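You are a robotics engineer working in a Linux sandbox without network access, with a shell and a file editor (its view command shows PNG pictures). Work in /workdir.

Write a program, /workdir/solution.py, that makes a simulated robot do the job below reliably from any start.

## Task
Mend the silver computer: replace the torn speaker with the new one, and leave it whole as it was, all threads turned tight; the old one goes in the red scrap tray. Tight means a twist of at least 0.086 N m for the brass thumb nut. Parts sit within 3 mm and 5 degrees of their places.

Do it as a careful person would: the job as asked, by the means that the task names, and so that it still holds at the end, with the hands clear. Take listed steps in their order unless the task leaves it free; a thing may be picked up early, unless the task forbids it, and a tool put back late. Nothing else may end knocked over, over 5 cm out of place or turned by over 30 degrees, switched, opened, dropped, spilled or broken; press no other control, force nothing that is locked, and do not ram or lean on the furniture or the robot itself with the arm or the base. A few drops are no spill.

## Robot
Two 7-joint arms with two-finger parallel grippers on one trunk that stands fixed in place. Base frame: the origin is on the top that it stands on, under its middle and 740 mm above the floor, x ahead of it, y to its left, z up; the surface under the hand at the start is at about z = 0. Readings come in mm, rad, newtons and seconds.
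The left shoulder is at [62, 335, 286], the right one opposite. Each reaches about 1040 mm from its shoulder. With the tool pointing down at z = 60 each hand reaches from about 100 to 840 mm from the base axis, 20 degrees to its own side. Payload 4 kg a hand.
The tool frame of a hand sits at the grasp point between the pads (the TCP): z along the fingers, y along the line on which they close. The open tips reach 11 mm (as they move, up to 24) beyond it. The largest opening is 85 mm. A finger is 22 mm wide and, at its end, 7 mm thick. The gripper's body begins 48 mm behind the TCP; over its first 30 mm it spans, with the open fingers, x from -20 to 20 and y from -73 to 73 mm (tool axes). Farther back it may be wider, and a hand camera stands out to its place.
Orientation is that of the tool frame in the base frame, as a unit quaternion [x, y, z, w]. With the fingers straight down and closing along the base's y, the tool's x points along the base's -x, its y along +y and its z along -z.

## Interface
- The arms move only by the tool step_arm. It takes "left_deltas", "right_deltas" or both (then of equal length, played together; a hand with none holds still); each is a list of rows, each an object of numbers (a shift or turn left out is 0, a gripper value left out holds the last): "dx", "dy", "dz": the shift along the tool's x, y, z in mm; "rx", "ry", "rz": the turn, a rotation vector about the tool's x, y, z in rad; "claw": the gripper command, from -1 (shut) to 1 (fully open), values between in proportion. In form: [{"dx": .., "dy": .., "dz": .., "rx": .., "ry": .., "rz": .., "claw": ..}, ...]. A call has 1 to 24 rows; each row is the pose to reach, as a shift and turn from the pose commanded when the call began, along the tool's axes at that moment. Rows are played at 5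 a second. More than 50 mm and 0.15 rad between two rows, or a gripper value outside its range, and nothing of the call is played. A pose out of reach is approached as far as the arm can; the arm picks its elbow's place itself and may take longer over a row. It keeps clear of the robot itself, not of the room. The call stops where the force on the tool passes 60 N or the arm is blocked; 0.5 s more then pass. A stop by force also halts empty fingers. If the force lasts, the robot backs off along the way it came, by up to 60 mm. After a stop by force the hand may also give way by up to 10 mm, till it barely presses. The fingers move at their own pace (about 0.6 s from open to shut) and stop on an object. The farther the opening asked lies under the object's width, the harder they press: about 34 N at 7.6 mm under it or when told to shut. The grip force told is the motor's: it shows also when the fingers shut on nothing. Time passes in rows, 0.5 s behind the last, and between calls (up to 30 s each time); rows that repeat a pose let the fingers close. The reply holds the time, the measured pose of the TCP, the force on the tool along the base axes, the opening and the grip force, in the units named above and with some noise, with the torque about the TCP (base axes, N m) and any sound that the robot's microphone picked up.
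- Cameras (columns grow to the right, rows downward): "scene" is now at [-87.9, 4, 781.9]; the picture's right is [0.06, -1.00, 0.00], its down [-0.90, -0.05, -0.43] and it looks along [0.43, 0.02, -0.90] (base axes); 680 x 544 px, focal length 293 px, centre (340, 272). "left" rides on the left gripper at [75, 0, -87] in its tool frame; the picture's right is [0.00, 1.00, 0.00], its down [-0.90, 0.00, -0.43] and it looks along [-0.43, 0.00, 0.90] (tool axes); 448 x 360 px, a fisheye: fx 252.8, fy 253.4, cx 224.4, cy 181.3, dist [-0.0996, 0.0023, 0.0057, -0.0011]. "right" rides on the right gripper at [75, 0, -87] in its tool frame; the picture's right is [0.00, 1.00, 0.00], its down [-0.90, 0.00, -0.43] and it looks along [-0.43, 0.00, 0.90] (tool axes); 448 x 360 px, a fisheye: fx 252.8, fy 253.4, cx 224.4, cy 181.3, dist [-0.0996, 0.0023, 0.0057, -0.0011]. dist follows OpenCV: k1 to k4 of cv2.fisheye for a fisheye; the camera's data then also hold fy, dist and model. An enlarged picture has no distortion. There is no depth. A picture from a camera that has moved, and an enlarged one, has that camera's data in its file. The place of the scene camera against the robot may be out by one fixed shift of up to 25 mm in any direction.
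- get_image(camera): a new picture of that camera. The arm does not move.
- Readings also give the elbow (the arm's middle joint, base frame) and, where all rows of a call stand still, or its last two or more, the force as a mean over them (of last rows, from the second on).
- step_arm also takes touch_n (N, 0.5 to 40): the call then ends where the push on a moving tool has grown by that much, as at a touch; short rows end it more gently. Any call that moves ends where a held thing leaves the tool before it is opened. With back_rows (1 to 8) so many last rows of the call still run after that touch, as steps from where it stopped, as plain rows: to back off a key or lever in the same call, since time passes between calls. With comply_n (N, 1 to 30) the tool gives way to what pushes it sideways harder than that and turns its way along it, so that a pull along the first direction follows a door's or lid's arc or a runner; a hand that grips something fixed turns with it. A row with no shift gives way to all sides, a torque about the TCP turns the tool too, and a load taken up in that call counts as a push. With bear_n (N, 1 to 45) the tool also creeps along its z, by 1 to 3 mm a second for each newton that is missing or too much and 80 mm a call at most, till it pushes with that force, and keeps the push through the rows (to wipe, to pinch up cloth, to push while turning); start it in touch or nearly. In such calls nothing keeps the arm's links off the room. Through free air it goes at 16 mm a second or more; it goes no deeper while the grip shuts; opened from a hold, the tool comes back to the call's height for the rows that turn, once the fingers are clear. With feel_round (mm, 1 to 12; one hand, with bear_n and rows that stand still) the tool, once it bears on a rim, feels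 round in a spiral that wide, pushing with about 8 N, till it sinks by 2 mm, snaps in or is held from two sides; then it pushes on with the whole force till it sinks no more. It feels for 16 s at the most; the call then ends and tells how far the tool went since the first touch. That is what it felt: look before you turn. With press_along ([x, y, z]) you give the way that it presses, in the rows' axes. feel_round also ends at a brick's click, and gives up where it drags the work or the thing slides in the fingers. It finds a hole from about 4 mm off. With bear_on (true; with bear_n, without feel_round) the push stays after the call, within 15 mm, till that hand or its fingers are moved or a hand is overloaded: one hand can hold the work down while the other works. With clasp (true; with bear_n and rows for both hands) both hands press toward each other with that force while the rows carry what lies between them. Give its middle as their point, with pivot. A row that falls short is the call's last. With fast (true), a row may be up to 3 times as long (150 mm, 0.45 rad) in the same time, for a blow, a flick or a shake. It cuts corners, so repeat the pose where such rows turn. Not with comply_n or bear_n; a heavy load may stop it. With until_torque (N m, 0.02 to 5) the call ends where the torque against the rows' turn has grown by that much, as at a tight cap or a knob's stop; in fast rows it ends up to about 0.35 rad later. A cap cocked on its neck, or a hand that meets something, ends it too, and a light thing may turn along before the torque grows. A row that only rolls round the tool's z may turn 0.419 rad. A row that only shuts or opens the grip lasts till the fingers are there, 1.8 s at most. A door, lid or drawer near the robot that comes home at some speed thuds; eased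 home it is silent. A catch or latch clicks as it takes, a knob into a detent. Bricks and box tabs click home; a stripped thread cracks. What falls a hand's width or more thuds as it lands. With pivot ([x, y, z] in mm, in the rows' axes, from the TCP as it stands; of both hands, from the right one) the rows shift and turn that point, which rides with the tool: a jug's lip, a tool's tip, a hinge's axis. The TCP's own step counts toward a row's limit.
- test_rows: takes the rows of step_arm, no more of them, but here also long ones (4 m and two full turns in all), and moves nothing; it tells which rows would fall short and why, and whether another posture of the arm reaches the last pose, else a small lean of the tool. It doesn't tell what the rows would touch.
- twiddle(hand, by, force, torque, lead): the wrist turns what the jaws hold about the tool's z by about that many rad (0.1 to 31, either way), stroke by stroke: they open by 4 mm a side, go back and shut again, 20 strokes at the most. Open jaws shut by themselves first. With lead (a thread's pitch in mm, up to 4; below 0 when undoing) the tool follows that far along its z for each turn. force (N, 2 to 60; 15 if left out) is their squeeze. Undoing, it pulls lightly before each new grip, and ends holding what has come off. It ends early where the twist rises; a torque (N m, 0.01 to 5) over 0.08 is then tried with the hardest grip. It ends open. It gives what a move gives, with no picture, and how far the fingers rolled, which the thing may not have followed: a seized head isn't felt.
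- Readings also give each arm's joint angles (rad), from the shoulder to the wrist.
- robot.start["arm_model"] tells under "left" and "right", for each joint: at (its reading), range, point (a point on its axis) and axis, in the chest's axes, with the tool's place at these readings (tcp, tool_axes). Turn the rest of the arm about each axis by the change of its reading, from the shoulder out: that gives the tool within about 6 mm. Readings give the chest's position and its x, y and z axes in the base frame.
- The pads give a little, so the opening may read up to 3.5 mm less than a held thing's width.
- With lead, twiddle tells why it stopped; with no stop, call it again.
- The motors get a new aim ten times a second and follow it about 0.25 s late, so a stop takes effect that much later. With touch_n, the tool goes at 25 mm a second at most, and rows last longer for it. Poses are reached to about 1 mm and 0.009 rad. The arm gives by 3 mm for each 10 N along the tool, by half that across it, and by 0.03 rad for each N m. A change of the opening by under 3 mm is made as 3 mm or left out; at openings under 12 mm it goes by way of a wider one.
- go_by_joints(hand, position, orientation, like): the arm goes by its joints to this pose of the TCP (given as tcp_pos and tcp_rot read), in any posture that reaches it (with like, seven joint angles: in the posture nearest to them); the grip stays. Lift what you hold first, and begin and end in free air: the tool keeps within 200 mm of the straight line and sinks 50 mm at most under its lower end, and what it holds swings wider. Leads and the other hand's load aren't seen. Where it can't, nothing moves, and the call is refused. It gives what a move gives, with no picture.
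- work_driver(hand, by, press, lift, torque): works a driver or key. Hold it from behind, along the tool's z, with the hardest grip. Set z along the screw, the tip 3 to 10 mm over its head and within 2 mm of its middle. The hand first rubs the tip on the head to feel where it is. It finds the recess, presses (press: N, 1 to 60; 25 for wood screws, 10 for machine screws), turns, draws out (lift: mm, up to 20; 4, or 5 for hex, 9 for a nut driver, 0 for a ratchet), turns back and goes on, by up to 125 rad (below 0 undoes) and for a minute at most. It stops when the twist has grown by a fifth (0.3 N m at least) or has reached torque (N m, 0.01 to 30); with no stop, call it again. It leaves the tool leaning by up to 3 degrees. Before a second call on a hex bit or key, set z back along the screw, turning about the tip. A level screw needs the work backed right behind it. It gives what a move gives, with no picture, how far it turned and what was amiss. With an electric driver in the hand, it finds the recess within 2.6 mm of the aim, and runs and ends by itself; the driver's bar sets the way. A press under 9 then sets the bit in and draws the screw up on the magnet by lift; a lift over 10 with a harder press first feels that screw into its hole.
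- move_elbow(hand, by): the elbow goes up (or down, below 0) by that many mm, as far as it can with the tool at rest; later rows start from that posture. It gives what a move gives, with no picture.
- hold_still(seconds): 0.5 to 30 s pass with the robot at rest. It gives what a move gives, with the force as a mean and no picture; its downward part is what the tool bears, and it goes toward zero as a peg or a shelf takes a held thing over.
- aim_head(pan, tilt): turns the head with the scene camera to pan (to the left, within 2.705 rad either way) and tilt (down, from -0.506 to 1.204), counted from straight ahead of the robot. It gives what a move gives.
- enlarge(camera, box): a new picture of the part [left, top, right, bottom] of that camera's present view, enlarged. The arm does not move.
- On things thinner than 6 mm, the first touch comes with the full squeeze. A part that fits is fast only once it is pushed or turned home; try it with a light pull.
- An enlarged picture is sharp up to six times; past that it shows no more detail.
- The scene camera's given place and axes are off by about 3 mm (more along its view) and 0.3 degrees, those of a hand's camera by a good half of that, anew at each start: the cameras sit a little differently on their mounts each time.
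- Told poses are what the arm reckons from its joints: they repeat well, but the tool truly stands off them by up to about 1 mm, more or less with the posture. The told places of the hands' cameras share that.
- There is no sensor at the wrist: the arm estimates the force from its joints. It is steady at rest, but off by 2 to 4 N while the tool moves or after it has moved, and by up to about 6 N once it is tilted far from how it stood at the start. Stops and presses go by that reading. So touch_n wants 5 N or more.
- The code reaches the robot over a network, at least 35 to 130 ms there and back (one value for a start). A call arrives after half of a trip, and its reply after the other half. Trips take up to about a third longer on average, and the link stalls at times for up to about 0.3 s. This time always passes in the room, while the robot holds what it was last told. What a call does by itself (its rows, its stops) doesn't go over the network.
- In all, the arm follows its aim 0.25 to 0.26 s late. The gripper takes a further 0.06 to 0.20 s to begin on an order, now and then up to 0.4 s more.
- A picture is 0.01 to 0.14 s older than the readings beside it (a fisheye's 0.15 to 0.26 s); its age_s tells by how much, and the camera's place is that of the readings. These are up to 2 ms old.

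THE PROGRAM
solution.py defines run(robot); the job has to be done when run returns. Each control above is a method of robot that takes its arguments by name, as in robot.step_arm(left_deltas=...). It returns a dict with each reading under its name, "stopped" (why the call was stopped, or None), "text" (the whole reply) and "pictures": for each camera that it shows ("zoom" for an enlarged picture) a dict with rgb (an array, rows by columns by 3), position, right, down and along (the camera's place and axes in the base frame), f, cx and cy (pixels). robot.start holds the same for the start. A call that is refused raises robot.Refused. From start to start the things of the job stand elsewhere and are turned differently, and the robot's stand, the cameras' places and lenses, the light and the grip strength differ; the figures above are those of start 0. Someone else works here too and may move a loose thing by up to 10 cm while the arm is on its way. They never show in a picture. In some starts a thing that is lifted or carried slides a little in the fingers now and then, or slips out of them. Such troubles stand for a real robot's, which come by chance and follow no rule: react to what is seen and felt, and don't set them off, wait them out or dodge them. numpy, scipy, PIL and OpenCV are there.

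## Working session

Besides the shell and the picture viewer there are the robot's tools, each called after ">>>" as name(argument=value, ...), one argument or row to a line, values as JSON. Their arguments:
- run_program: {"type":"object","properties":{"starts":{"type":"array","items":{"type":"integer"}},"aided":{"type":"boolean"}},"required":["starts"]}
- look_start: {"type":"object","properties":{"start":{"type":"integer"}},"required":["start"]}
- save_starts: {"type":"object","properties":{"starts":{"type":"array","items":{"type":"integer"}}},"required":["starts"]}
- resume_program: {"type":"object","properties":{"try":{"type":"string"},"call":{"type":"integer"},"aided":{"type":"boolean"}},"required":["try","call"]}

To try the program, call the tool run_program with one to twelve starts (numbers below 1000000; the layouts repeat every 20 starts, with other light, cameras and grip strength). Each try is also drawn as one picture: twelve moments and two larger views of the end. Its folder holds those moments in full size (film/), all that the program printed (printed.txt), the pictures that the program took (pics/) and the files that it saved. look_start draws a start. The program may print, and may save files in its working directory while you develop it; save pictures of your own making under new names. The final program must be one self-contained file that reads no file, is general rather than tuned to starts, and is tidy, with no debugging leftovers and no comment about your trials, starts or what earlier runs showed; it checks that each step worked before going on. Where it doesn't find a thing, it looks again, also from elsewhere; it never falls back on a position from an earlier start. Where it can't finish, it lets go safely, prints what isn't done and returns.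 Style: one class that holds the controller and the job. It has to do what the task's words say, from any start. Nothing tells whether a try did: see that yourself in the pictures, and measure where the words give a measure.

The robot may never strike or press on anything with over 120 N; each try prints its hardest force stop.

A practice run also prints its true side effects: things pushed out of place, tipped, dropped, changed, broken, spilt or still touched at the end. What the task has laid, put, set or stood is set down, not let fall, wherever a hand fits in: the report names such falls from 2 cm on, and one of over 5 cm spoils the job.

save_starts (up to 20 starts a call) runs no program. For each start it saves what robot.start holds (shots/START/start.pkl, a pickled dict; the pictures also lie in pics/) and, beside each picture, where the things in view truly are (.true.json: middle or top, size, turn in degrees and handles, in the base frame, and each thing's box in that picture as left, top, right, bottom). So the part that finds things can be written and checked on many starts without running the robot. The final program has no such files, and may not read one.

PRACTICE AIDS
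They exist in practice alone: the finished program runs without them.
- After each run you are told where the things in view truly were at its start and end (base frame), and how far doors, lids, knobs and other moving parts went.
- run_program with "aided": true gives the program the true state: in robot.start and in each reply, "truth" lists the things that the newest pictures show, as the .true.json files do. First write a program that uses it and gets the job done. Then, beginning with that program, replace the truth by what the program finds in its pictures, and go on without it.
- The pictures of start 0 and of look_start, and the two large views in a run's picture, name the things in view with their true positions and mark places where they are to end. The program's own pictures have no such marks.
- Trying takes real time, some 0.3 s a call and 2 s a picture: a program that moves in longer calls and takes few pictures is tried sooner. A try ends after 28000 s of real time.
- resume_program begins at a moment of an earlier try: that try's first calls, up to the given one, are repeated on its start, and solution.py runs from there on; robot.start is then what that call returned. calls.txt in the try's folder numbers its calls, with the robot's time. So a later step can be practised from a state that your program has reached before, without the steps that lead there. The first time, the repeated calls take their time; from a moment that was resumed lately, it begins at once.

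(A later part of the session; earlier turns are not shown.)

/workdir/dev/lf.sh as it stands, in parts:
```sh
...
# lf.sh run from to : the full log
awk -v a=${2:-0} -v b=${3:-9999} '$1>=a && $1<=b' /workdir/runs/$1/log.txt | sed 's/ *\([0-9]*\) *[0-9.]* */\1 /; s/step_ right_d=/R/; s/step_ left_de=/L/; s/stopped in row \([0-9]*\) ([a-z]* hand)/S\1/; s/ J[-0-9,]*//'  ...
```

>>> run_program(
  starts=[180,181,182,184,185,186,187,190,193,195,198,199],
  aided=false,
)

```text
start 180: the program ran to its end; ended at 1044 s after 362 calls; force stops 0; side effects: none; picture: runs/045_start180/film.png
truly, at the start (base frame, mm): new speaker middle [220.0, -143.0, 14.0], turned -144.0 degrees; speaker bracket middle [251.0, 130.0, 30.0], turned -90.0 degrees; brass thumb nut middle [203.0, 130.0, 33.0], turned -90.0 degrees; brass thumb nut middle [299.0, 130.0, 33.0], turned -90.0 degrees; green speaker guard middle [266.0, 61.0, 23.0], turned -90.0 degrees; white speaker link middle [287.0, 183.0, 30.0], turned -90.0 degrees; torn speaker middle [253.0, 115.0, 20.0], turned -90.0 degrees; red scrap tray top [436.0, -141.0, 12.0], turned -90.0 degrees; red scrap tray middle [436.0, -141.0, 18.0], turned -90.0 degrees; speaker leaflet middle [630.0, 207.0, 133.0], turned -89.0 degrees; silver computer middle [309.0, 189.0, 22.0], turned -90.0 degrees; repair work board middle [351.0, 159.0, 4.0], turned -90.0 degrees
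truly, at the end (base frame, mm): new speaker middle [254.0, 114.0, 20.0], turned -90.0 degrees; speaker bracket middle [251.0, 130.0, 30.0], turned -90.0 degrees; brass thumb nut middle [204.0, 130.0, 33.0], turned 84.0 degrees; brass thumb nut middle [300.0, 130.0, 33.0], turned 144.0 degrees; green speaker guard middle [267.0, 61.0, 23.0], turned -90.0 degrees; white speaker link middle [288.0, 183.0, 30.0], turned -90.0 degrees; torn speaker middle [431.0, -139.0, 18.0], turned -90.0 degrees; red scrap tray top [436.0, -141.0, 12.0], turned -90.0 degrees; red scrap tray middle [436.0, -141.0, 18.0], turned -90.0 degrees; purple cloth middle [375.0, 710.0, 14.0], its own corners [[257.0, 761.0, 12.0], [280.0, 652.0, 1.0], [426.0, 612.0, 1.0], [464.0, 821.0, 1.0]], 34% lying open
Trouble: the new speaker is not where it was.
The speaker is replaced.

start 181: the program ran to its end; ended at 1034 s after 383 calls; force stops 0; side effects: none; picture: runs/045_start181/film.png
truly, at the start (base frame, mm): new speaker middle [173.0, -146.0, 14.0], turned 160.0 degrees; speaker bracket middle [201.0, 130.0, 30.0], turned -90.0 degrees; brass thumb nut middle [153.0, 130.0, 33.0], turned -90.0 degrees; brass thumb nut middle [249.0, 130.0, 33.0], turned -90.0 degrees; green speaker guard middle [216.0, 61.0, 23.0], turned -90.0 degrees; white speaker link middle [237.0, 183.0, 30.0], turned -90.0 degrees; torn speaker middle [203.0, 115.0, 20.0], turned -90.0 degrees; red scrap tray top [386.0, -141.0, 12.0], turned -90.0 degrees; speaker leaflet middle [567.0, 170.0, 133.0], turned -90.0 degrees; red scrap tray middle [386.0, -141.0, 18.0], turned -90.0 degrees; silver computer middle [259.0, 189.0, 22.0], turned -90.0 degrees; repair work board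 middle [301.0, 159.0, 4.0], turned -90.0 degrees
truly, at the end (base frame, mm): new speaker middle [203.0, 115.0, 20.0], turned -90.0 degrees; speaker bracket middle [201.0, 130.0, 30.0], turned -90.0 degrees; green speaker guard middle [216.0, 62.0, 23.0], turned -90.0 degrees; white speaker link middle [237.0, 184.0, 30.0], turned -90.0 degrees; torn speaker middle [380.0, -140.0, 18.0], turned -90.0 degrees; red scrap tray top [386.0, -141.0, 12.0], turned -90.0 degrees; red scrap tray middle [386.0, -141.0, 18.0], turned -90.0 degrees; purple cloth middle [325.0, 710.0, 14.0], its own corners [[207.0, 761.0, 12.0], [230.0, 652.0, 1.0], [376.0, 612.0, 1.0], [414.0, 821.0, 1.0]], 34% lying open; speaker leaflet middle [567.0, 170.0, 133.0], turned -90.0 degrees
Trouble: the link is not where it was.
The speaker is replaced.

start 182: the program ran to its end; ended at 927 s after 372 calls; force stops 0; side effects: none; picture: runs/045_start182/film.png
truly, at the start (base frame, mm): new speaker middle [240.0, -178.0, 14.0], turned 48.0 degrees; speaker bracket middle [251.0, 130.0, 30.0], turned -90.0 degrees; brass thumb nut middle [203.0, 130.0, 33.0], turned -90.0 degrees; brass thumb nut middle [299.0, 130.0, 33.0], turned -90.0 degrees; green speaker guard middle [266.0, 61.0, 23.0], turned -90.0 degrees; white speaker link middle [287.0, 183.0, 30.0], turned -90.0 degrees; torn speaker middle [253.0, 115.0, 20.0], turned -90.0 degrees; red scrap tray top [436.0, -141.0, 12.0], turned -90.0 degrees; red scrap tray middle [436.0, -141.0, 18.0], turned -90.0 degrees; speaker leaflet middle [625.0, 197.0, 133.0], turned -89.0 degrees; silver computer middle [309.0, 189.0, 22.0], turned -90.0 degrees; repair work board middle [351.0, 159.0, 4.0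], turned -90.0 degrees
truly, at the end (base frame, mm): new speaker middle [254.0, 114.0, 20.0], turned -90.0 degrees; speaker bracket middle [252.0, 129.0, 30.0], turned -90.0 degrees; brass thumb nut middle [204.0, 130.0, 33.0], turned 80.0 degrees; brass thumb nut middle [300.0, 130.0, 33.0], turned 160.0 degrees; green speaker guard middle [267.0, 61.0, 23.0], turned -90.0 degrees; white speaker link middle [288.0, 183.0, 30.0], turned -90.0 degrees; torn speaker middle [432.0, -141.0, 18.0], turned -90.0 degrees; red scrap tray top [436.0, -141.0, 12.0], turned -90.0 degrees; red scrap tray middle [436.0, -141.0, 18.0], turned -90.0 degrees; purple cloth middle [375.0, 710.0, 14.0], its own corners [[257.0, 761.0, 12.0], [280.0, 652.0, 1.0], [426.0, 612.0, 1.0], [464.0, 821.0, 1.0]], 34% lying open
The speaker is replaced.

start 184: the program ran to its end; ended at 970 s after 385 calls; force stops 0; side effects: none; picture: runs/045_start184/film.png
truly, at the start (base frame, mm): new speaker middle [153.0, -98.0, 14.0], turned -74.0 degrees; speaker bracket middle [201.0, 180.0, 30.0], turned -90.0 degrees; brass thumb nut middle [153.0, 180.0, 33.0], turned -90.0 degrees; brass thumb nut middle [249.0, 180.0, 33.0], turned -90.0 degrees; green speaker guard middle [216.0, 111.0, 23.0], turned -90.0 degrees; white speaker link middle [237.0, 233.0, 30.0], turned -90.0 degrees; torn speaker middle [202.0, 165.0, 20.0], turned -90.0 degrees; red scrap tray top [386.0, -91.0, 12.0], turned -90.0 degrees; red scrap tray middle [386.0, -91.0, 18.0], turned -90.0 degrees; speaker leaflet middle [575.0, 246.0, 133.0], turned -88.0 degrees; repair work board middle [301.0, 209.0, 4.0], turned -90.0 degrees; silver computer middle [259.0, 239.0, 22.0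], turned -90.0 degrees; purple cloth middle [325.0, 760.0, 14.0], its own corners [[207.0, 811.0, 12.0], [230.0, 702.0, 1.0], [376.0, 662.0, 1.0], [414.0, 871.0, 1.0]], 34% lying open
truly, at the end (base frame, mm): new speaker middle [203.0, 165.0, 20.0], turned -90.0 degrees; speaker bracket middle [201.0, 180.0, 30.0], turned -90.0 degrees; brass thumb nut middle [153.0, 181.0, 33.0], turned 87.0 degrees; brass thumb nut middle [249.0, 181.0, 33.0], turned 167.0 degrees; green speaker guard middle [216.0, 112.0, 23.0], turned -90.0 degrees; white speaker link middle [237.0, 234.0, 30.0], turned -90.0 degrees; torn speaker middle [380.0, -89.0, 18.0], turned -89.0 degrees; red scrap tray top [386.0, -90.0, 12.0], turned -90.0 degrees; red scrap tray middle [386.0, -90.0, 18.0], turned -90.0 degrees; purple cloth middle [325.0, 760.0, 14.0], its own corners [[207.0, 811.0, 12.0], [230.0, 702.0, 1.0], [376.0, 662.0, 1.0], [414.0, 871.0, 1.0]], 34% lying open; speaker leaflet middle [575.0, 246.0, 133.0], turned -88.0 degrees
The speaker is replaced.

start 185: the program ran to its end; ended at 914 s after 344 calls; force stops 0; side effects: none; picture: runs/045_start185/film.png
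truly, at the start (base frame, mm): new speaker middle [249.0, -177.0, 14.0], turned -71.0 degrees; speaker bracket middle [251.0, 80.0, 30.0], turned -90.0 degrees; brass thumb nut middle [203.0, 80.0, 33.0], turned -90.0 degrees; brass thumb nut middle [299.0, 80.0, 33.0], turned -90.0 degrees; green speaker guard middle [266.0, 11.0, 23.0], turned -90.0 degrees; white speaker link middle [287.0, 133.0, 30.0], turned -90.0 degrees; torn speaker middle [253.0, 65.0, 20.0], turned -90.0 degrees; red scrap tray top [436.0, -191.0, 12.0], turned -90.0 degrees; speaker leaflet middle [623.0, 106.0, 133.0], turned -90.0 degrees; red scrap tray middle [436.0, -191.0, 18.0], turned -90.0 degrees; silver computer middle [309.0, 139.0, 22.0], turned -90.0 degrees; repair work board middle [351.0, 109.0, 4.0], turned -90.0 degrees
truly, at the end (base frame, mm): new speaker middle [254.0, 63.0, 20.0], turned -90.0 degrees; speaker bracket middle [252.0, 78.0, 30.0], turned -90.0 degrees; brass thumb nut middle [204.0, 79.0, 33.0], turned 65.0 degrees; brass thumb nut middle [300.0, 79.0, 33.0], turned 162.0 degrees; green speaker guard middle [268.0, 10.0, 23.0], turned -90.0 degrees; white speaker link middle [288.0, 132.0, 30.0], turned -90.0 degrees; torn speaker middle [431.0, -190.0, 18.0], turned -89.0 degrees; red scrap tray top [436.0, -191.0, 12.0], turned -90.0 degrees; red scrap tray middle [436.0, -191.0, 18.0], turned -90.0 degrees; purple cloth middle [375.0, 660.0, 14.0], its own corners [[257.0, 711.0, 12.0], [280.0, 602.0, 1.0], [426.0, 562.0, 1.0], [464.0, 771.0, 1.0]], 34% lying open; speaker leaflet middle [623.0, 106.0, 133.0], turned -90.0 degrees
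The speaker is replaced.

start 186: the program ran to its end; ended at 1012 s after 375 calls; force stops 0; side effects: none; picture: runs/045_start186/film.png
truly, at the start (base frame, mm): new speaker middle [198.0, -134.0, 14.0], turned -71.0 degrees; speaker bracket middle [251.0, 130.0, 30.0], turned -90.0 degrees; brass thumb nut middle [203.0, 130.0, 33.0], turned -90.0 degrees; brass thumb nut middle [299.0, 130.0, 33.0], turned -90.0 degrees; green speaker guard middle [266.0, 61.0, 23.0], turned -90.0 degrees; white speaker link middle [287.0, 183.0, 30.0], turned -90.0 degrees; torn speaker middle [253.0, 115.0, 20.0], turned -90.0 degrees; red scrap tray top [436.0, -141.0, 12.0], turned -90.0 degrees; red scrap tray middle [436.0, -141.0, 18.0], turned -90.0 degrees; speaker leaflet middle [617.0, 170.0, 133.0], turned -90.0 degrees; silver computer middle [309.0, 189.0, 22.0], turned -90.0 degrees; repair work board middle [351.0, 159.0, 4.0], turned -90.0 degrees
truly, at the end (base frame, mm): new speaker middle [254.0, 115.0, 20.0], turned -90.0 degrees; speaker bracket middle [252.0, 130.0, 30.0], turned -90.0 degrees; brass thumb nut middle [204.0, 130.0, 33.0], turned 83.0 degrees; brass thumb nut middle [300.0, 131.0, 33.0], turned 143.0 degrees; green speaker guard middle [267.0, 62.0, 23.0], turned -90.0 degrees; white speaker link middle [288.0, 184.0, 30.0], turned -90.0 degrees; torn speaker middle [431.0, -140.0, 18.0], turned -90.0 degrees; red scrap tray top [436.0, -141.0, 12.0], turned -90.0 degrees; red scrap tray middle [436.0, -141.0, 18.0], turned -90.0 degrees; purple cloth middle [375.0, 710.0, 14.0], its own corners [[258.0, 761.0, 12.0], [280.0, 651.0, 1.0], [426.0, 612.0, 1.0], [464.0, 821.0, 1.0]], 34% lying open
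Trouble: the guard is not where it was.
The speaker is replaced.

start 187: the program ran to its end; ended at 1094 s after 383 calls; force stops 0; side effects: none; picture: runs/045_start187/film.png
truly, at the start (base frame, mm): new speaker middle [191.0, -172.0, 14.0], turned 110.0 degrees; speaker bracket middle [201.0, 130.0, 30.0], turned -90.0 degrees; brass thumb nut middle [153.0, 130.0, 33.0], turned -90.0 degrees; brass thumb nut middle [249.0, 130.0, 33.0], turned -90.0 degrees; green speaker guard middle [216.0, 61.0, 23.0], turned -90.0 degrees; white speaker link middle [237.0, 183.0, 30.0], turned -90.0 degrees; torn speaker middle [203.0, 115.0, 20.0], turned -90.0 degrees; red scrap tray top [386.0, -141.0, 12.0], turned -90.0 degrees; speaker leaflet middle [567.0, 170.0, 133.0], turned -90.0 degrees; red scrap tray middle [386.0, -141.0, 18.0], turned -90.0 degrees; silver computer middle [259.0, 189.0, 22.0], turned -90.0 degrees; repair work board middle [301.0, 159.0, 4.0], turned -90.0 degrees
truly, at the end (base frame, mm): new speaker middle [204.0, 114.0, 20.0], turned -90.0 degrees; speaker bracket middle [202.0, 129.0, 30.0], turned -90.0 degrees; brass thumb nut middle [154.0, 130.0, 33.0], turned -16.0 degrees; brass thumb nut middle [250.0, 130.0, 33.0], turned -173.0 degrees; green speaker guard middle [217.0, 61.0, 23.0], turned -90.0 degrees; white speaker link middle [238.0, 183.0, 30.0], turned -90.0 degrees; torn speaker middle [381.0, -139.0, 18.0], turned -90.0 degrees; red scrap tray top [386.0, -141.0, 12.0], turned -90.0 degrees; red scrap tray middle [386.0, -141.0, 18.0], turned -90.0 degrees; purple cloth middle [325.0, 710.0, 14.0], its own corners [[208.0, 761.0, 12.0], [230.0, 651.0, 1.0], [376.0, 612.0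, 1.0], [414.0, 821.0, 1.0]], 34% lying open; speaker leaflet middle [567.0, 170.0, 133.0], turned -90.0 degrees
Trouble: the bracket slipped out of the fingers.
The speaker is replaced.

start 190: the program ran to its end; ended at 1012 s after 350 calls; force stops 0; side effects: none; picture: runs/045_start190/film.png
truly, at the start (base frame, mm): new speaker middle [221.0, -160.0, 14.0], turned -17.0 degrees; speaker bracket middle [251.0, 130.0, 30.0], turned -90.0 degrees; brass thumb nut middle [203.0, 130.0, 33.0], turned -90.0 degrees; brass thumb nut middle [299.0, 130.0, 33.0], turned -90.0 degrees; green speaker guard middle [266.0, 61.0, 23.0], turned -90.0 degrees; white speaker link middle [287.0, 183.0, 30.0], turned -90.0 degrees; torn speaker middle [253.0, 115.0, 20.0], turned -90.0 degrees; red scrap tray top [436.0, -141.0, 12.0], turned -90.0 degrees; red scrap tray middle [436.0, -141.0, 18.0], turned -90.0 degrees; speaker leaflet middle [627.0, 190.0, 133.0], turned -89.0 degrees; silver computer middle [309.0, 189.0, 22.0], turned -90.0 degrees; repair work board middle [351.0, 159.0, 4.0], turned -90.0 degrees
truly, at the end (base frame, mm): new speaker middle [255.0, 114.0, 20.0], turned -90.0 degrees; speaker bracket middle [252.0, 129.0, 30.0], turned -90.0 degrees; brass thumb nut middle [204.0, 130.0, 33.0], turned 80.0 degrees; brass thumb nut middle [300.0, 130.0, 33.0], turned 135.0 degrees; green speaker guard middle [268.0, 61.0, 23.0], turned -90.0 degrees; white speaker link middle [288.0, 183.0, 30.0], turned -90.0 degrees; torn speaker middle [431.0, -140.0, 18.0], turned -89.0 degrees; red scrap tray top [436.0, -141.0, 12.0], turned -90.0 degrees; red scrap tray middle [436.0, -141.0, 18.0], turned -90.0 degrees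; purple cloth middle [375.0, 710.0, 14.0], its own corners [[257.0, 761.0, 12.0], [280.0, 652.0, 1.0], [426.0, 612.0, 1.0], [464.0, 821.0, 1.0]], 34% lying open
The speaker is replaced.

start 193: the program ran to its end; ended at 1111 s after 369 calls; force stops 0; side effects: none; picture: runs/045_start193/film.png
truly, at the start (base frame, mm): new speaker middle [227.0, -131.0, 14.0], turned 49.0 degrees; speaker bracket middle [251.0, 130.0, 30.0], turned -90.0 degrees; brass thumb nut middle [203.0, 130.0, 33.0], turned -90.0 degrees; brass thumb nut middle [299.0, 130.0, 33.0], turned -90.0 degrees; green speaker guard middle [266.0, 61.0, 23.0], turned -90.0 degrees; white speaker link middle [287.0, 183.0, 30.0], turned -90.0 degrees; torn speaker middle [253.0, 115.0, 20.0], turned -90.0 degrees; red scrap tray top [436.0, -141.0, 12.0], turned -90.0 degrees; red scrap tray middle [436.0, -141.0, 18.0], turned -90.0 degrees; speaker leaflet middle [624.0, 77.0, 133.0], turned -91.0 degrees; silver computer middle [309.0, 189.0, 22.0], turned -90.0 degrees; repair work board middle [351.0, 159.0, 4.0], turned -90.0 degrees
truly, at the end (base frame, mm): new speaker middle [253.0, 114.0, 20.0], turned -90.0 degrees; speaker bracket middle [252.0, 129.0, 30.0], turned -90.0 degrees; brass thumb nut middle [204.0, 130.0, 33.0], turned 83.0 degrees; brass thumb nut middle [300.0, 130.0, 33.0], turned 179.0 degrees; green speaker guard middle [267.0, 61.0, 23.0], turned -90.0 degrees; white speaker link middle [287.0, 183.0, 30.0], turned -90.0 degrees; torn speaker middle [431.0, -140.0, 18.0], turned -89.0 degrees; red scrap tray top [436.0, -141.0, 12.0], turned -90.0 degrees; red scrap tray middle [436.0, -141.0, 18.0], turned -90.0 degrees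; speaker leaflet middle [624.0, 78.0, 133.0], turned -91.0 degrees; purple cloth middle [375.0, 710.0, 14.0], its own corners [[257.0, 761.0, 12.0], [280.0, 652.0, 1.0], [426.0, 612.0, 1.0], [464.0, 821.0, 1.0]], 34% lying open
Trouble: the bracket slipped out of the fingers.
Trouble: the bracket slipped out of the fingers.
The speaker is replaced.

start 195: the program ran to its end; ended at 974 s after 394 calls; force stops 0; side effects: none; picture: runs/045_start195/film.png
truly, at the start (base frame, mm): new speaker middle [249.0, -183.0, 14.0], turned -90.0 degrees; speaker bracket middle [201.0, 80.0, 30.0], turned -90.0 degrees; brass thumb nut middle [153.0, 80.0, 33.0], turned -90.0 degrees; brass thumb nut middle [249.0, 80.0, 33.0], turned -90.0 degrees; green speaker guard middle [216.0, 11.0, 23.0], turned -90.0 degrees; white speaker link middle [237.0, 133.0, 30.0], turned -90.0 degrees; torn speaker middle [203.0, 65.0, 20.0], turned -90.0 degrees; red scrap tray top [386.0, -191.0, 12.0], turned -90.0 degrees; speaker leaflet middle [578.0, 123.0, 133.0], turned -91.0 degrees; red scrap tray middle [386.0, -191.0, 18.0], turned -90.0 degrees; silver computer middle [259.0, 139.0, 22.0], turned -90.0 degrees; repair work board middle [301.0, 109.0, 4.0], turned -90.0 degrees
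truly, at the end (base frame, mm): new speaker middle [203.0, 64.0, 20.0], turned -90.0 degrees; speaker bracket middle [201.0, 79.0, 30.0], turned -90.0 degrees; brass thumb nut middle [153.0, 80.0, 33.0], turned 81.0 degrees; brass thumb nut middle [249.0, 80.0, 33.0], turned -173.0 degrees; green speaker guard middle [216.0, 11.0, 23.0], turned -90.0 degrees; white speaker link middle [237.0, 133.0, 30.0], turned -91.0 degrees; torn speaker middle [380.0, -191.0, 18.0], turned -89.0 degrees; red scrap tray top [386.0, -191.0, 12.0], turned -90.0 degrees; red scrap tray middle [386.0, -191.0, 18.0], turned -90.0 degrees; purple cloth middle [325.0, 660.0, 14.0], its own corners [[207.0, 711.0, 12.0], [230.0, 602.0, 1.0], [376.0, 562.0, 1.0], [414.0, 771.0, 1.0]], 34% lying open; speaker leaflet middle [578.0, 123.0, 133.0], turned -91.0 degrees
Trouble: the torn speaker slipped out of the fingers.
The speaker is replaced.

start 198: the program ran to its end; ended at 1036 s after 359 calls; force stops 0; side effects: none; picture: runs/045_start198/film.png
truly, at the start (base frame, mm): new speaker middle [171.0, -198.0, 14.0], turned 78.0 degrees; speaker bracket middle [201.0, 80.0, 30.0], turned -90.0 degrees; brass thumb nut middle [153.0, 80.0, 33.0], turned -90.0 degrees; brass thumb nut middle [249.0, 80.0, 33.0], turned -90.0 degrees; green speaker guard middle [216.0, 11.0, 23.0], turned -90.0 degrees; white speaker link middle [237.0, 133.0, 30.0], turned -90.0 degrees; torn speaker middle [203.0, 65.0, 20.0], turned -90.0 degrees; red scrap tray top [386.0, -191.0, 12.0], turned -90.0 degrees; speaker leaflet middle [574.0, 117.0, 133.0], turned -90.0 degrees; red scrap tray middle [386.0, -191.0, 18.0], turned -90.0 degrees; repair work board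 middle [301.0, 109.0, 4.0], turned -90.0 degrees; silver computer middle [259.0, 139.0, 22.0], turned -90.0 degrees
truly, at the end (base frame, mm): new speaker middle [203.0, 65.0, 20.0], turned -90.0 degrees; speaker bracket middle [201.0, 80.0, 30.0], turned -90.0 degrees; brass thumb nut middle [153.0, 81.0, 33.0], turned 84.0 degrees; brass thumb nut middle [249.0, 81.0, 33.0], turned 147.0 degrees; green speaker guard middle [216.0, 12.0, 23.0], turned -90.0 degrees; white speaker link middle [237.0, 134.0, 30.0], turned -90.0 degrees; torn speaker middle [381.0, -190.0, 18.0], turned -89.0 degrees; red scrap tray top [386.0, -191.0, 12.0], turned -90.0 degrees; red scrap tray middle [386.0, -191.0, 18.0], turned -90.0 degrees; purple cloth middle [325.0, 660.0, 14.0], its own corners [[208.0, 711.0, 12.0], [230.0, 601.0, 1.0], [376.0, 562.0, 1.0], [414.0, 771.0, 1.0]], 34% lying open; speaker leaflet middle [574.0, 117.0, 133.0], turned -90.0 degrees
The speaker is replaced.

start 199: the program ran to its end; ended at 977 s after 377 calls; force stops 0; side effects: none; picture: runs/045_start199/film.png
truly, at the start (base frame, mm): new speaker middle [249.0, -183.0, 14.0], turned -90.0 degrees; speaker bracket middle [201.0, 80.0, 30.0], turned -90.0 degrees; brass thumb nut middle [153.0, 80.0, 33.0], turned -90.0 degrees; brass thumb nut middle [249.0, 80.0, 33.0], turned -90.0 degrees; green speaker guard middle [216.0, 11.0, 23.0], turned -90.0 degrees; white speaker link middle [237.0, 133.0, 30.0], turned -90.0 degrees; torn speaker middle [203.0, 65.0, 20.0], turned -90.0 degrees; red scrap tray top [386.0, -191.0, 12.0], turned -90.0 degrees; red scrap tray middle [386.0, -191.0, 18.0], turned -90.0 degrees; speaker leaflet middle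 [576.0, 188.0, 133.0], turned -90.0 degrees; silver computer middle [259.0, 139.0, 22.0], turned -90.0 degrees; repair work board middle [301.0, 109.0, 4.0], turned -90.0 degrees
truly, at the end (base frame, mm): new speaker middle [203.0, 64.0, 20.0], turned -90.0 degrees; speaker bracket middle [201.0, 79.0, 30.0], turned -90.0 degrees; brass thumb nut middle [249.0, 80.0, 33.0], turned 115.0 degrees; green speaker guard middle [217.0, 11.0, 23.0], turned -90.0 degrees; white speaker link middle [237.0, 133.0, 30.0], turned -90.0 degrees; torn speaker middle [380.0, -189.0, 18.0], turned -89.0 degrees; red scrap tray top [386.0, -191.0, 12.0], turned -90.0 degrees; red scrap tray middle [386.0, -191.0, 18.0], turned -90.0 degrees; purple cloth middle [325.0, 660.0, 14.0], its own corners [[207.0, 711.0, 12.0], [230.0, 602.0, 1.0], [376.0, 562.0, 1.0], [414.0, 771.0, 1.0]], 34% lying open
The speaker is replaced.
```

```bash
cd /workdir; cat dev/last.py; rm -f pics/m1.png; python3 dev/last.py 045; ls runs/045_start187 runs/045_start187/film; grep -c . runs/045_start187/calls.txt; grep twiddle runs/045_start187/calls.txt runs/045_start181/calls.txt runs/045_start199/calls.txt
```

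```text
import sys,glob,cv2,numpy as np,os
run=sys.argv[1]; tiles=[]
for d in sorted(glob.glob(f'runs/{run}_start*')):
    p=sorted(glob.glob(d+'/pics/*_right.png'),key=lambda s:int(os.path.basename(s).split('_')[0]))
    im=cv2.imread(p[-1])[0:300,0:448].copy()
    cv2.putText(im,d.split('start')[1]+' '+os.path.basename(p[-1]),(60,20),0,0.5,(0,255,255),1); tiles.append(im)
while len(tiles)%3: tiles.append(tiles[0]*0)
cv2.imwrite('pics/m1.png',np.vstack([np.hstack(tiles[i:i+3]) for i in range(0,len(tiles),3)]))
runs/045_start187:
calls.txt
film
film.png
pics
printed.txt
solution.py

runs/045_start187/film:
00_0s.png
01_36s.png
02_67s.png
03_110s.png
04_157s.png
05_236s.png
06_296s.png
07_418s.png
08_593s.png
09_817s.png
10_957s.png
11_1094s.png
383
runs/045_start187/calls.txt:299 734.6 s twiddle
runs/045_start187/calls.txt:300 758.4 s twiddle
runs/045_start187/calls.txt:301 769.8 s twiddle
runs/045_start187/calls.txt:328 889.6 s twiddle
runs/045_start187/calls.txt:329 957.4 s twiddle
runs/045_start187/calls.txt:330 982.8 s twiddle
runs/045_start187/calls.txt:331 994.1 s twiddle
runs/045_start181/calls.txt:273 635.3 s twiddle
runs/045_start181/calls.txt:274 694.3 s twiddle
runs/045_start181/calls.txt:275 715.1 s twiddle
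runs/045_start181/calls.txt:322 890.3 s twiddle
runs/045_start181/calls.txt:323 901.4 s twiddle
runs/045_start199/calls.txt:286 660.1 s twiddle
runs/045_start199/calls.txt:287 671.4 s twiddle
runs/045_start199/calls.txt:324 819.2 s twiddle
runs/045_start199/calls.txt:325 868.6 s twiddle
runs/045_start199/calls.txt:326 879.5 s twiddle
```

View /workdir/pics/m1.png

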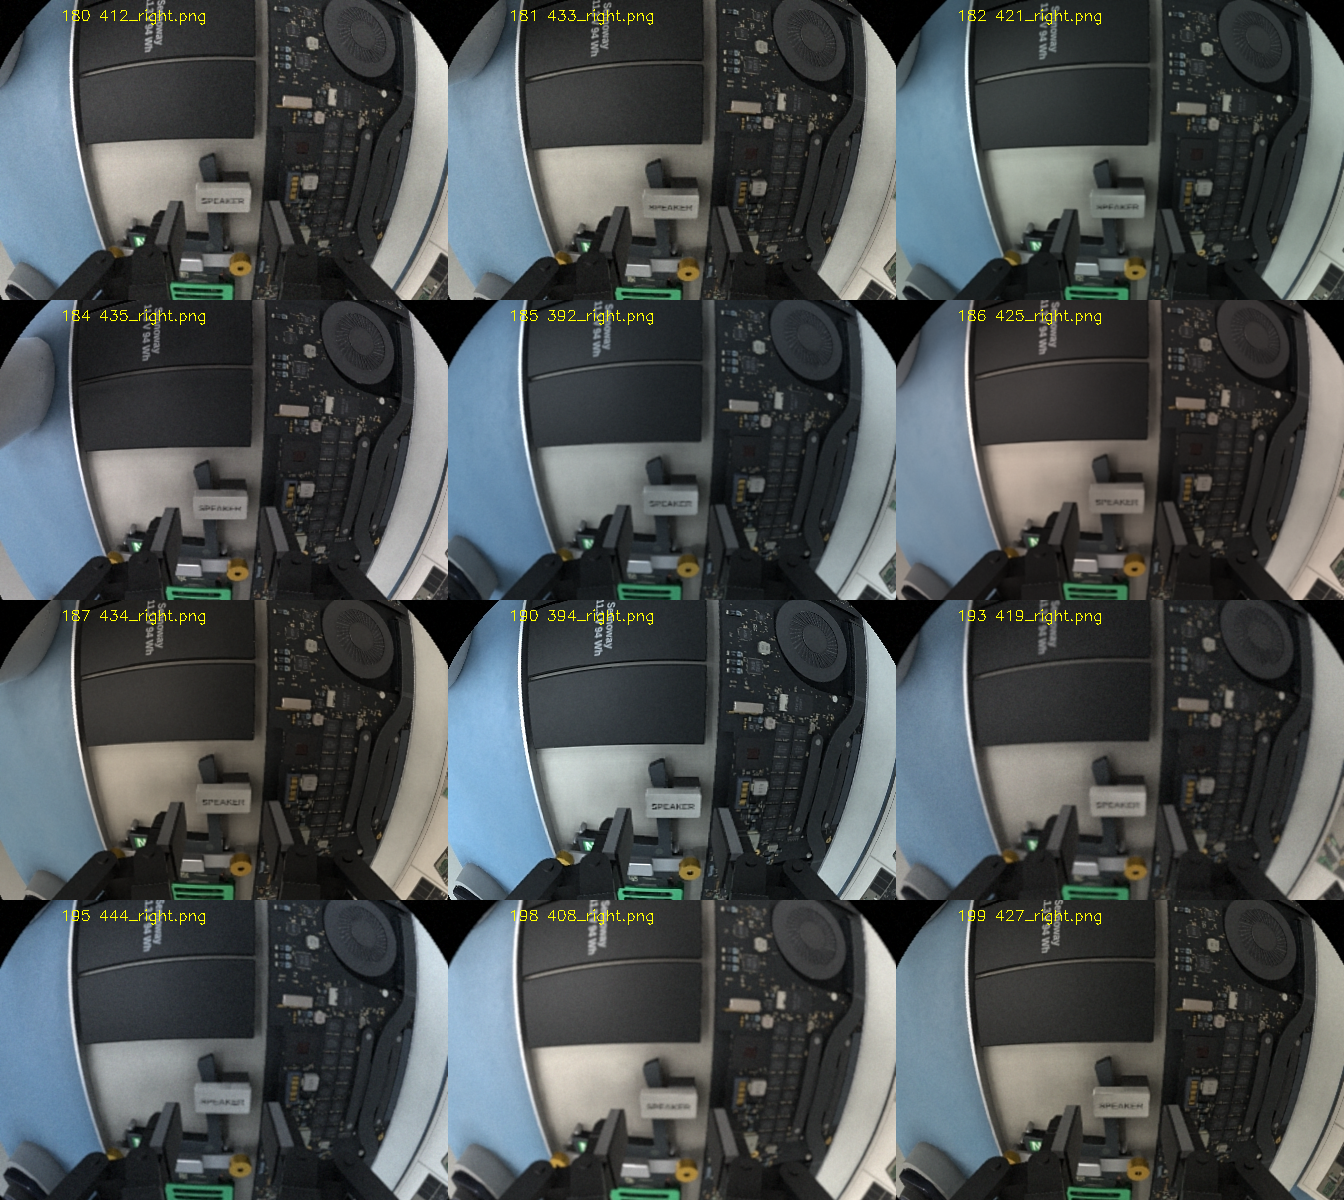

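```bash
cd /workdir && cat > solution.py <<'E'
def run(robot):
    print([l[:200] for l in robot.start['text'].split('\n') if not l.startswith(('left','chest','head'))])
    robot.step_arm(right_deltas=[{'claw': -1}])
    base = robot.hold_still(seconds=1)
    print('gripped', base['right_moment'], base['right_opening'], base['right_tcp_pos'])
    for i in range(8):
        r = robot.step_arm(right_deltas=[{'rz': 0.02}, {'rz': 0.04}, {'rz': 0.06}])
        h = robot.hold_still(seconds=0.5)
        print(i, 'moving', r['right_moment'], 'rest', h['right_moment'], round(h['right_joint angles'][6], 3))
    robot.step_arm(right_deltas=[{'claw': -0.4}])
    robot.step_arm(right_deltas=[{'dz': -20}, {'dz': -40}, {'dz': -60}])
E
```

```text
(no output)
```

>>> resume_program(
  try="045_start187",
  call=301,
  aided=true,
)

```text
start 187: the program ran to its end; ended at 794 s after 20 calls; force stops 0; side effects: none; picture: runs/046_start187/film.png
truly, at the start (base frame, mm): new speaker middle [191.0, -172.0, 14.0], turned 110.0 degrees; speaker bracket middle [201.0, 130.0, 30.0], turned -90.0 degrees; brass thumb nut middle [153.0, 130.0, 33.0], turned -90.0 degrees; brass thumb nut middle [249.0, 130.0, 33.0], turned -90.0 degrees; green speaker guard middle [216.0, 61.0, 23.0], turned -90.0 degrees; white speaker link middle [237.0, 183.0, 30.0], turned -90.0 degrees; torn speaker middle [203.0, 115.0, 20.0], turned -90.0 degrees; red scrap tray top [386.0, -141.0, 12.0], turned -90.0 degrees; speaker leaflet middle [567.0, 170.0, 133.0], turned -90.0 degrees; red scrap tray middle [386.0, -141.0, 18.0], turned -90.0 degrees; silver computer middle [259.0, 189.0, 22.0], turned -90.0 degrees; repair work board middle [301.0, 159.0, 4.0], turned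 -90.0 degrees
truly, at the end (base frame, mm): new speaker middle [204.0, 114.0, 20.0], turned -89.0 degrees; speaker bracket middle [202.0, 129.0, 30.0], turned -90.0 degrees; brass thumb nut middle [154.0, 130.0, 33.0], turned -37.0 degrees; brass thumb nut middle [402.0, -301.0, 5.0], turned -157.0 degrees; green speaker guard middle [527.0, -349.0, 6.0], turned -90.0 degrees; white speaker link middle [457.0, -302.0, 4.0], turned -90.0 degrees; torn speaker middle [381.0, -139.0, 18.0], turned -90.0 degrees; red scrap tray top [386.0, -141.0, 12.0], turned -90.0 degrees; silver computer middle [260.0, 189.0, 22.0], turned -90.0 degrees; repair work board middle [301.0, 159.0, 4.0], turned -90.0 degrees; red scrap tray middle [386.0, -141.0, 18.0], turned -90.0 degrees; purple cloth middle [325.0, 710.0, 14.0], its own corners [[208.0, 761.0, 12.0], [230.0, 651.0, 1.0], [376.0, 612.0, 1.0], [414.0, 821.0, 1.0]], 34% lying open; speaker leaflet middle [567.0, 170.0, 133.0], turned -90.0 degrees
['time_s: 769.8', 'right_tcp_pos: [153.9, 129.8, 56.0]', 'right_tcp_rot: [0.703, 0.711, -0.001, 0.006]', 'right_contact_force: [-1.1, -1.7, -0.2]', 'right_mean force: [-1.17, -1.66, -0.19]', 'right_moment: [0.21, -0.11, -0.02]', 'right_opening: 23.0', 'right_grip_force: 0.0', 'right_joint angles: [1.183, 0.728, -0.293, 1.742, 0.307, 0.724, -0.058]', 'right_elbow: [171.1, -75.1, 601.3]', 'fingers rolled: 0.035', 'strokes: 2', 'stopped: the twist at the wrist rose to the torque asked for']
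gripped [0.23, -0.09, 0.01] 14.4 [153.9, 129.8, 56.1]
0 moving [-0.17, -0.16, 0.24] rest [-0.16, -0.15, 0.15] -0.103
1 moving [-0.08, 0.01, 0.11] rest [-0.07, -0.03, 0.05] -0.147
2 moving [-0.01, -0.09, 0.14] rest [-0.02, -0.1, 0.08] -0.192
3 moving [0.24, 0.1, 0.22] rest [0.25, 0.1, 0.1] -0.239
4 moving [0.19, -0.03, 0.18] rest [0.22, -0.04, 0.11] -0.283
5 moving [-0.05, -0.08, 0.25] rest [-0.06, -0.17, 0.16] -0.328
6 moving [0.03, -0.29, 0.32] rest [0.07, -0.29, 0.22] -0.374
7 moving [0.09, -0.06, 0.28] rest [0.11, -0.02, 0.18] -0.424
```

```bash
cd /workdir && cp old/solution_045.py solution.py
```

```text
(no output)
```

```bash
cd /workdir && cat > solution.py <<'E'
import numpy as np
def run(robot):
    robot.step_arm(right_deltas=[{'claw': -1}])
    base = robot.hold_still(seconds=1); j0 = base['right_joint angles'][6]
    print('gripped', base['right_moment'], base['right_opening'])
    for way, n in ((-1, 16), (1, 22)):
        for i in range(n):
            r = robot.step_arm(right_deltas=[{'rz': way * a} for a in (0.02, 0.04, 0.06, 0.08)])
            h = robot.hold_still(seconds=0.5)
            print(way, 'deg %.1f' % np.degrees(h['right_joint angles'][6] - j0), 'mz', r['right_moment'][2], h['right_moment'][2], 'F', h['right_contact_force'])
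    robot.step_arm(right_deltas=[{'claw': -0.4}])
    for way in (-1, 1):
        for i in range(3):
            r = robot.step_arm(right_deltas=[{'rz': way * a} for a in (0.02, 0.04, 0.06, 0.08)])
            h = robot.hold_still(seconds=0.5)
            print('free', way, r['right_moment'][2], h['right_moment'][2])
    robot.step_arm(right_deltas=[{'dz': -20}, {'dz': -40}, {'dz': -60}])
E
```

```text
(no output)
```

>>> resume_program(
  try="045_start187",
  call=301,
  aided=true,
)

```text
start 187: the program ran to its end; ended at 887 s after 92 calls; force stops 0; side effects: none; picture: runs/047_start187/film.png
truly, at the start (base frame, mm): new speaker middle [191.0, -172.0, 14.0], turned 110.0 degrees; speaker bracket middle [201.0, 130.0, 30.0], turned -90.0 degrees; brass thumb nut middle [153.0, 130.0, 33.0], turned -90.0 degrees; brass thumb nut middle [249.0, 130.0, 33.0], turned -90.0 degrees; green speaker guard middle [216.0, 61.0, 23.0], turned -90.0 degrees; white speaker link middle [237.0, 183.0, 30.0], turned -90.0 degrees; torn speaker middle [203.0, 115.0, 20.0], turned -90.0 degrees; red scrap tray top [386.0, -141.0, 12.0], turned -90.0 degrees; speaker leaflet middle [567.0, 170.0, 133.0], turned -90.0 degrees; red scrap tray middle [386.0, -141.0, 18.0], turned -90.0 degrees; silver computer middle [259.0, 189.0, 22.0], turned -90.0 degrees; repair work board middle [301.0, 159.0, 4.0], turned -90.0 degrees
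truly, at the end (base frame, mm): new speaker middle [204.0, 114.0, 20.0], turned -90.0 degrees; speaker bracket middle [202.0, 129.0, 30.0], turned -90.0 degrees; brass thumb nut middle [154.0, 130.0, 33.0], turned -41.0 degrees; green speaker guard middle [527.0, -349.0, 6.0], turned -90.0 degrees; white speaker link middle [457.0, -302.0, 4.0], turned -90.0 degrees; torn speaker middle [381.0, -139.0, 18.0], turned -90.0 degrees; red scrap tray top [386.0, -141.0, 12.0], turned -90.0 degrees; silver computer middle [260.0, 189.0, 22.0], turned -90.0 degrees; repair work board middle [301.0, 159.0, 4.0], turned -90.0 degrees; red scrap tray middle [386.0, -141.0, 18.0], turned -90.0 degrees; purple cloth middle [325.0, 710.0, 14.0], its own corners [[208.0, 761.0, 12.0], [230.0, 651.0, 1.0], [376.0, 612.0, 1.0], [414.0, 821.0, 1.0]], 34% lying open; speaker leaflet middle [567.0, 170.0, 133.0], turned -90.0 degrees
gripped [0.23, -0.09, 0.01] 14.4
-1 deg 3.3 mz -0.11 -0.03 F [-0.7, -1.0, 0.8]
-1 deg 6.7 mz 0.03 0.04 F [0.7, -1.2, 2.0]
-1 deg 10.3 mz -0.17 -0.13 F [0.5, -1.0, 0.1]
-1 deg 13.7 mz -0.03 0.03 F [0.0, -0.2, 1.8]
-1 deg 17.8 mz -0.09 -0.03 F [1.0, -0.3, 1.9]
-1 deg 21.1 mz -0.15 -0.1 F [0.1, -0.4, 0.8]
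-1 deg 24.8 mz -0.07 -0.02 F [-1.3, 1.2, 1.0]
-1 deg 28.2 mz -0.05 -0.01 F [0.3, -0.7, -0.2]
-1 deg 31.7 mz -0.12 -0.11 F [-0.4, -1.0, 0.0]
-1 deg 35.4 mz 0.08 0.07 F [-0.7, -1.0, 2.4]
-1 deg 38.8 mz -0.02 -0.02 F [-0.6, 0.0, 0.7]
-1 deg 43.0 mz -0.02 0.02 F [-1.2, 1.0, -0.1]
-1 deg 46.6 mz -0.14 -0.09 F [-1.0, -0.6, 1.0]
-1 deg 50.0 mz -0.09 -0.08 F [-0.6, -0.7, 1.4]
-1 deg 53.6 mz -0.1 -0.07 F [0.6, -1.9, 1.5]
-1 deg 57.3 mz -0.01 -0.01 F [-0.9, -1.6, 1.5]
1 deg 53.8 mz -0.02 -0.04 F [-1.7, -1.3, 1.9]
1 deg 50.3 mz 0.0 -0.01 F [0.3, -1.4, 1.9]
1 deg 46.8 mz 0.01 -0.04 F [-0.4, -1.2, 1.3]
1 deg 42.9 mz 0.0 -0.02 F [0.0, 0.6, -0.5]
1 deg 39.1 mz 0.0 -0.06 F [0.0, -1.3, 0.3]
1 deg 35.6 mz 0.04 -0.03 F [0.0, -1.7, 1.5]
1 deg 32.1 mz 0.02 -0.02 F [-1.0, -0.9, -0.1]
1 deg 28.4 mz -0.01 -0.06 F [1.5, -1.4, 1.0]
1 deg 25.1 mz -0.08 -0.11 F [-0.3, -1.5, 0.9]
1 deg 21.4 mz 0.0 -0.07 F [-0.4, -0.5, 0.2]
1 deg 17.9 mz 0.02 -0.04 F [-1.4, -1.1, 2.5]
1 deg 14.0 mz 0.05 0.04 F [-2.0, -1.4, 1.8]
1 deg 10.7 mz 0.03 0.01 F [-0.5, -0.5, 1.5]
1 deg 7.3 mz 0.1 0.03 F [-0.6, -0.2, 1.9]
1 deg 3.4 mz 0.13 0.05 F [-1.7, -0.4, -0.2]
1 deg 0.0 mz 0.12 0.08 F [-1.4, 0.1, 0.4]
1 deg -3.3 mz 0.13 0.06 F [0.3, -2.0, 1.4]
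1 deg -7.1 mz 0.05 -0.02 F [-0.8, -0.1, 1.3]
1 deg -10.5 mz 0.19 0.09 F [-1.3, -1.7, 2.5]
1 deg -13.8 mz 0.07 0.0 F [-0.7, -2.9, -0.9]
1 deg -17.5 mz 0.23 0.09 F [0.0, -0.5, 2.0]
1 deg -21.0 mz 0.21 0.12 F [-0.3, 0.2, 1.5]
free -1 -0.04 -0.04
free -1 0.03 0.03
free -1 -0.04 -0.03
free 1 -0.02 -0.02
free 1 0.0 0.0
free 1 -0.09 -0.09
```

```bash
cd /workdir && cp old/solution_045.py solution.py
```

```text
(no output)
```

```bash
cd /workdir && for f in $(grep -l twidd runs/*/log.txt | tail -14); do echo $f; grep "twidd\|until_t\|===== \(fit\|tighten\) .*nut" $f | sed 's/ F \[.*J[-0-9,]*//; s/hand=right by=14 lead=0.7 force=18 torque=0.14//; s/step_ right_d=//; s/the twist at the wrist rose to the torque asked for/TWIST/' | cut -c1-150 | awk '/=====/{printf "\n  %s %s:",$4,$5; next} /until_t/{printf " R[%s%s]",$6, (/stopped/?" STOP":""); next} {match($0,/rolled: [-0-9.]*/); r=substr($0,RSTART+8,RLENGTH-8); match($0,/strokes: [0-9]*/); printf " T[%s/%s%s]",r,substr($0,RSTART+9,RLENGTH-9),(/TWIST/?" tw":"")}'; echo; done
```

```text
runs/027_start81/log.txt

  fit far: R[y70.0] R[y69.9] R[y70.0] R[y70.2] R[y70.0]
  tighten far: T[6.754/5 tw] T[0.017/2 tw]
runs/032_start100/log.txt
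 T[0.0/2 tw] T[0.035/2 tw] T[0.367/2 tw] T[0.035/2 tw] T[3.997/2] T[3.997/6] T[3.997/2] T[0.0/2 tw] T[0.017/2 tw] T[0.017/2 tw] T[0.035/2 tw] T[0.035/2 tw] T[3.997/3] T[3.997/3]
runs/033_start100/log.txt
 T[-4.503/4] T[1.274/3 tw] T[-2.496/2] T[2.81/5 tw] T[-2.496/2] T[1.868/3 tw] T[-2.496/3] T[3.159/3 tw] T[0.017/2 tw] T[0.035/2 tw] T[0.489/2 tw] T[0.035/2 tw] T[-4.503/3] T[0.681/2 tw] T[-2.496/2] T[4.904/3 tw] T[-2.496/2] T[2.321/3 tw] T[-2.496/2] T[2.775/3 tw] T[0.489/2 tw] T[0.035/2 tw] T[0.89/2 tw] T[0.035/2 tw]
runs/034_start100/log.txt
 T[-4.503/3] T[2.618/5 tw] T[-2.496/2] T[3.979/3 tw] T[-2.496/2] T[1.815/3 tw] T[-2.496/2] T[3.159/3 tw] T[0.035/2 tw] T[0.035/2 tw] T[0.803/2 tw] T[0.035/2 tw] T[-4.503/3] T[1.466/3 tw] T[-2.496/2] T[5.131/5 tw] T[-2.496/2] T[2.723/3 tw] T[-2.496/2] T[3.159/3 tw] T[0.0/2 tw] T[0.035/2 tw] T[0.977/2 tw] T[0.035/2 tw]
runs/034_start102/log.txt
 T[-4.503/3] T[2.985/5 tw] T[-2.496/2] T[3.613/3 tw] T[-2.496/2] T[2.321/3 tw] T[-2.496/2] T[2.723/3 tw] T[0.035/2 tw] T[0.035/2 tw] T[0.96/2 tw] T[0.035/2 tw] T[-4.503/3] T[1.274/3 tw] T[-2.496/2] T[5.498/5 tw] T[-2.496/2] T[1.082/2 tw] T[-2.496/3] T[3.351/3 tw] T[0.035/2 tw] T[0.035/2 tw] T[0.716/2 tw] T[0.017/2 tw]
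runs/035_start123/log.txt

  fit near: R[y69.6] R[y69.8] R[y70.0] R[y70.0] R[y-74.0 STOP]
  tighten near: T[12.392/6 tw] T[0.227/2 tw]
  fit far: R[y70.2] R[y70.2] R[y69.9] R[y70.0] R[y70.0]
  tighten far: T[6.842/7 tw] T[0.035/2 tw]
runs/035_start125/log.txt

  fit near: R[y69.9] R[y69.6] R[y70.0] R[y69.6] R[y-30.4 STOP]
  tighten near: T[13.212/6 tw] T[0.035/2 tw]
  fit far: R[y-16.0 STOP]
  tighten far: T[13.998/5] T[13.998/6] T[5.341/4 tw] T[0.035/2 tw]
runs/035_start128/log.txt

  fit near: R[y69.9] R[y69.8] R[y70.2] R[y70.0] R[y70.3]
  tighten near: T[8.657/5 tw] T[0.035/2 tw]
  fit far: R[y70.2] R[y19.9 STOP]
  tighten far: T[13.998/5] T[13.561/6] T[1.222/3 tw] T[0.017/2 tw]
runs/035_start130/log.txt

  fit near: R[y70.0] R[y70.0] R[y70.0] R[y70.0] R[y69.9]
  tighten near: T[8.657/5 tw] T[0.035/2 tw]
  fit far: R[y-163.6 STOP]
  tighten far: T[13.998/6] T[13.998/6] T[2.81/7 tw] T[0.035/2 tw]
runs/035_start131/log.txt

  fit near: R[y120.3 STOP]
  tighten near: T[13.998/6] T[13.998/6] T[3.316/3 tw] T[0.035/2 tw]
  fit far: R[y-2.9 STOP]
  tighten far: T[13.998/5] T[13.998/6] T[5.725/5 tw] T[0.035/2 tw]
runs/035_start132/log.txt

  fit near: R[y-21.0 STOP]
  tighten near: T[13.998/5] T[13.998/6] T[7.33/5 tw] T[0.035/2 tw]
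  fit far: R[y69.9] R[y70.0] R[y69.9] R[y69.8] R[y70.0]
  tighten far: T[6.58/6 tw] T[0.035/2 tw]
runs/035_start134/log.txt

  fit near: R[y161.4 STOP]
  tighten near: T[13.998/6] T[13.998/6] T[3.927/4 tw] T[0.035/2 tw]
  fit far: R[y69.6] R[y69.9] R[y69.8] R[y70.0] R[y69.6]
  tighten far: T[6.109/6 tw] T[0.0/2 tw]
runs/035_start140/log.txt

  fit near: R[y70.0] R[y70.0] R[y69.9] R[y70.0 STOP]
  tighten near: T[12.217/5] T[1.885/3 tw] T[0.035/2 tw]
  fit far: R[y70.0] R[y69.6] R[y69.9] R[y69.8] R[y70.0]
  tighten far: T[6.754/6 tw] T[0.035/2 tw]
runs/035_start144/log.txt

  fit near: R[y69.8] R[y140.8 STOP]
  tighten near: T[13.998/6] T[11.711/6 tw] T[0.017/2 tw]
  fit far: R[y69.6] R[y70.0] R[y69.8] R[y69.6] R[y70.0]
  tighten far: T[6.58/6 tw] T[0.017/2 tw]
```

```bash
cd /workdir && tail -32 runs/034_start100/solution.py | cut -c1-200; cat runs/034_start100/printed.txt | cut -c1-200 | head -40
```

```text
        return super().attempt(wrapped,*a)
def run(robot):
    d=Debug(robot)
    try:
        if STOP=='exp': exp(d)
        else: d.run()
    except SystemExit: pass
    print('calls',d.n,'real',round(time.time()-d.t0))
LIMIT=2000; STOP=None

def run(robot):
    FRESH = robot.start['time_s'] < 1
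    if not FRESH:
        l = robot.get_image(camera='left')['pictures']['left']
        r = robot.get_image(camera='right')
        robot.start = {**robot.start, **robot.hold_still(seconds=0.5), 'pictures': {'left': l, 'right': r['pictures']['right']}}
    d = Debug(robot)
    if not FRESH: d.hand = 'right'; d.aim = d.tool; d.old.seated = False; d.mark(d.new, True)
    d.survey()
    def yaws():
        t = robot.get_image(camera='right').get('truth') or []
        return [x['yaw'] for x in sorted([x for x in t if 'nut' in x['name'] and 'centre' in x], key=lambda x: x['centre'][0])]
    print([x for x in robot.get_image(camera='right')['truth'] if 'nut' in x['name']][:1])
    for nut in d.nuts:
        nut.hold = nut.holds[0]
        goal = d.hover(d.computer, nut.seat @ nut.hold.pose, nut.hold.opening)
        print(nut.name, 'before', yaws())
        d.lower(raised(goal, 0.5), beyond=0)
        for by, tq in ((-4.5, 0), (6, 0.03), (-2.5, 0), (6, 0.05), (-2.5, 0), (6, 0.05), (-2.5, 0), (6, 0.075), (6, 0.075), (6, 0.09), (6, 0.14), (6, 0.14)):
            r = d.call('twiddle', hand='right', by=by, lead=0.7 * np.sign(by), force=18 if tq else 50, **({'torque': tq} if tq else {})); d.aim = d.tool
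            print('  ', by, tq, r['fingers rolled'], 'twist' in r['text'], yaws())
        d.rise()
[{'name': 'brass thumb nut', 'centre': [203.0, 130.0, 33.0], 'size': [15.0, 15.0, 9.0], 'yaw': -90.0, 'tilt': 0, 'foot_top_z': [28.0, 37.0]}]
near thumb nut before [-90.0, -90.0]
   -4.5 0 -4.503 False [168.0, -90.0]
   6 0.03 2.618 True [17.0, -90.0]
   -2.5 0 -2.496 False [160.0, -90.0]
   6 0.05 3.979 True [-79.0, -90.0]
   -2.5 0 -2.496 False [62.0, -90.0]
   6 0.05 1.815 True [-49.0, -90.0]
   -2.5 0 -2.496 False [96.0, -90.0]
   6 0.075 3.159 True [-91.0, -90.0]
   6 0.075 0.035 True [-93.0, -90.0]
   6 0.09 0.035 True [-105.0, -90.0]
   6 0.14 0.803 True [-132.0, -90.0]
   6 0.14 0.035 True [-138.0, -90.0]
far thumb nut before [-138.0, -90.0]
   -4.5 0 -4.503 False [-138.0, 168.0]
   6 0.03 1.466 True [-138.0, 84.0]
   -2.5 0 -2.496 False [-138.0, -133.0]
   6 0.05 5.131 True [-138.0, -68.0]
   -2.5 0 -2.496 False [-138.0, 78.0]
   6 0.05 2.723 True [-138.0, -73.0]
   -2.5 0 -2.496 False [-138.0, 70.0]
   6 0.075 3.159 True [-138.0, -101.0]
   6 0.075 0.0 True [-138.0, -102.0]
   6 0.09 0.035 True [-138.0, -105.0]
   6 0.14 0.977 True [-138.0, -130.0]
   6 0.14 0.035 True [-138.0, -135.0]
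```

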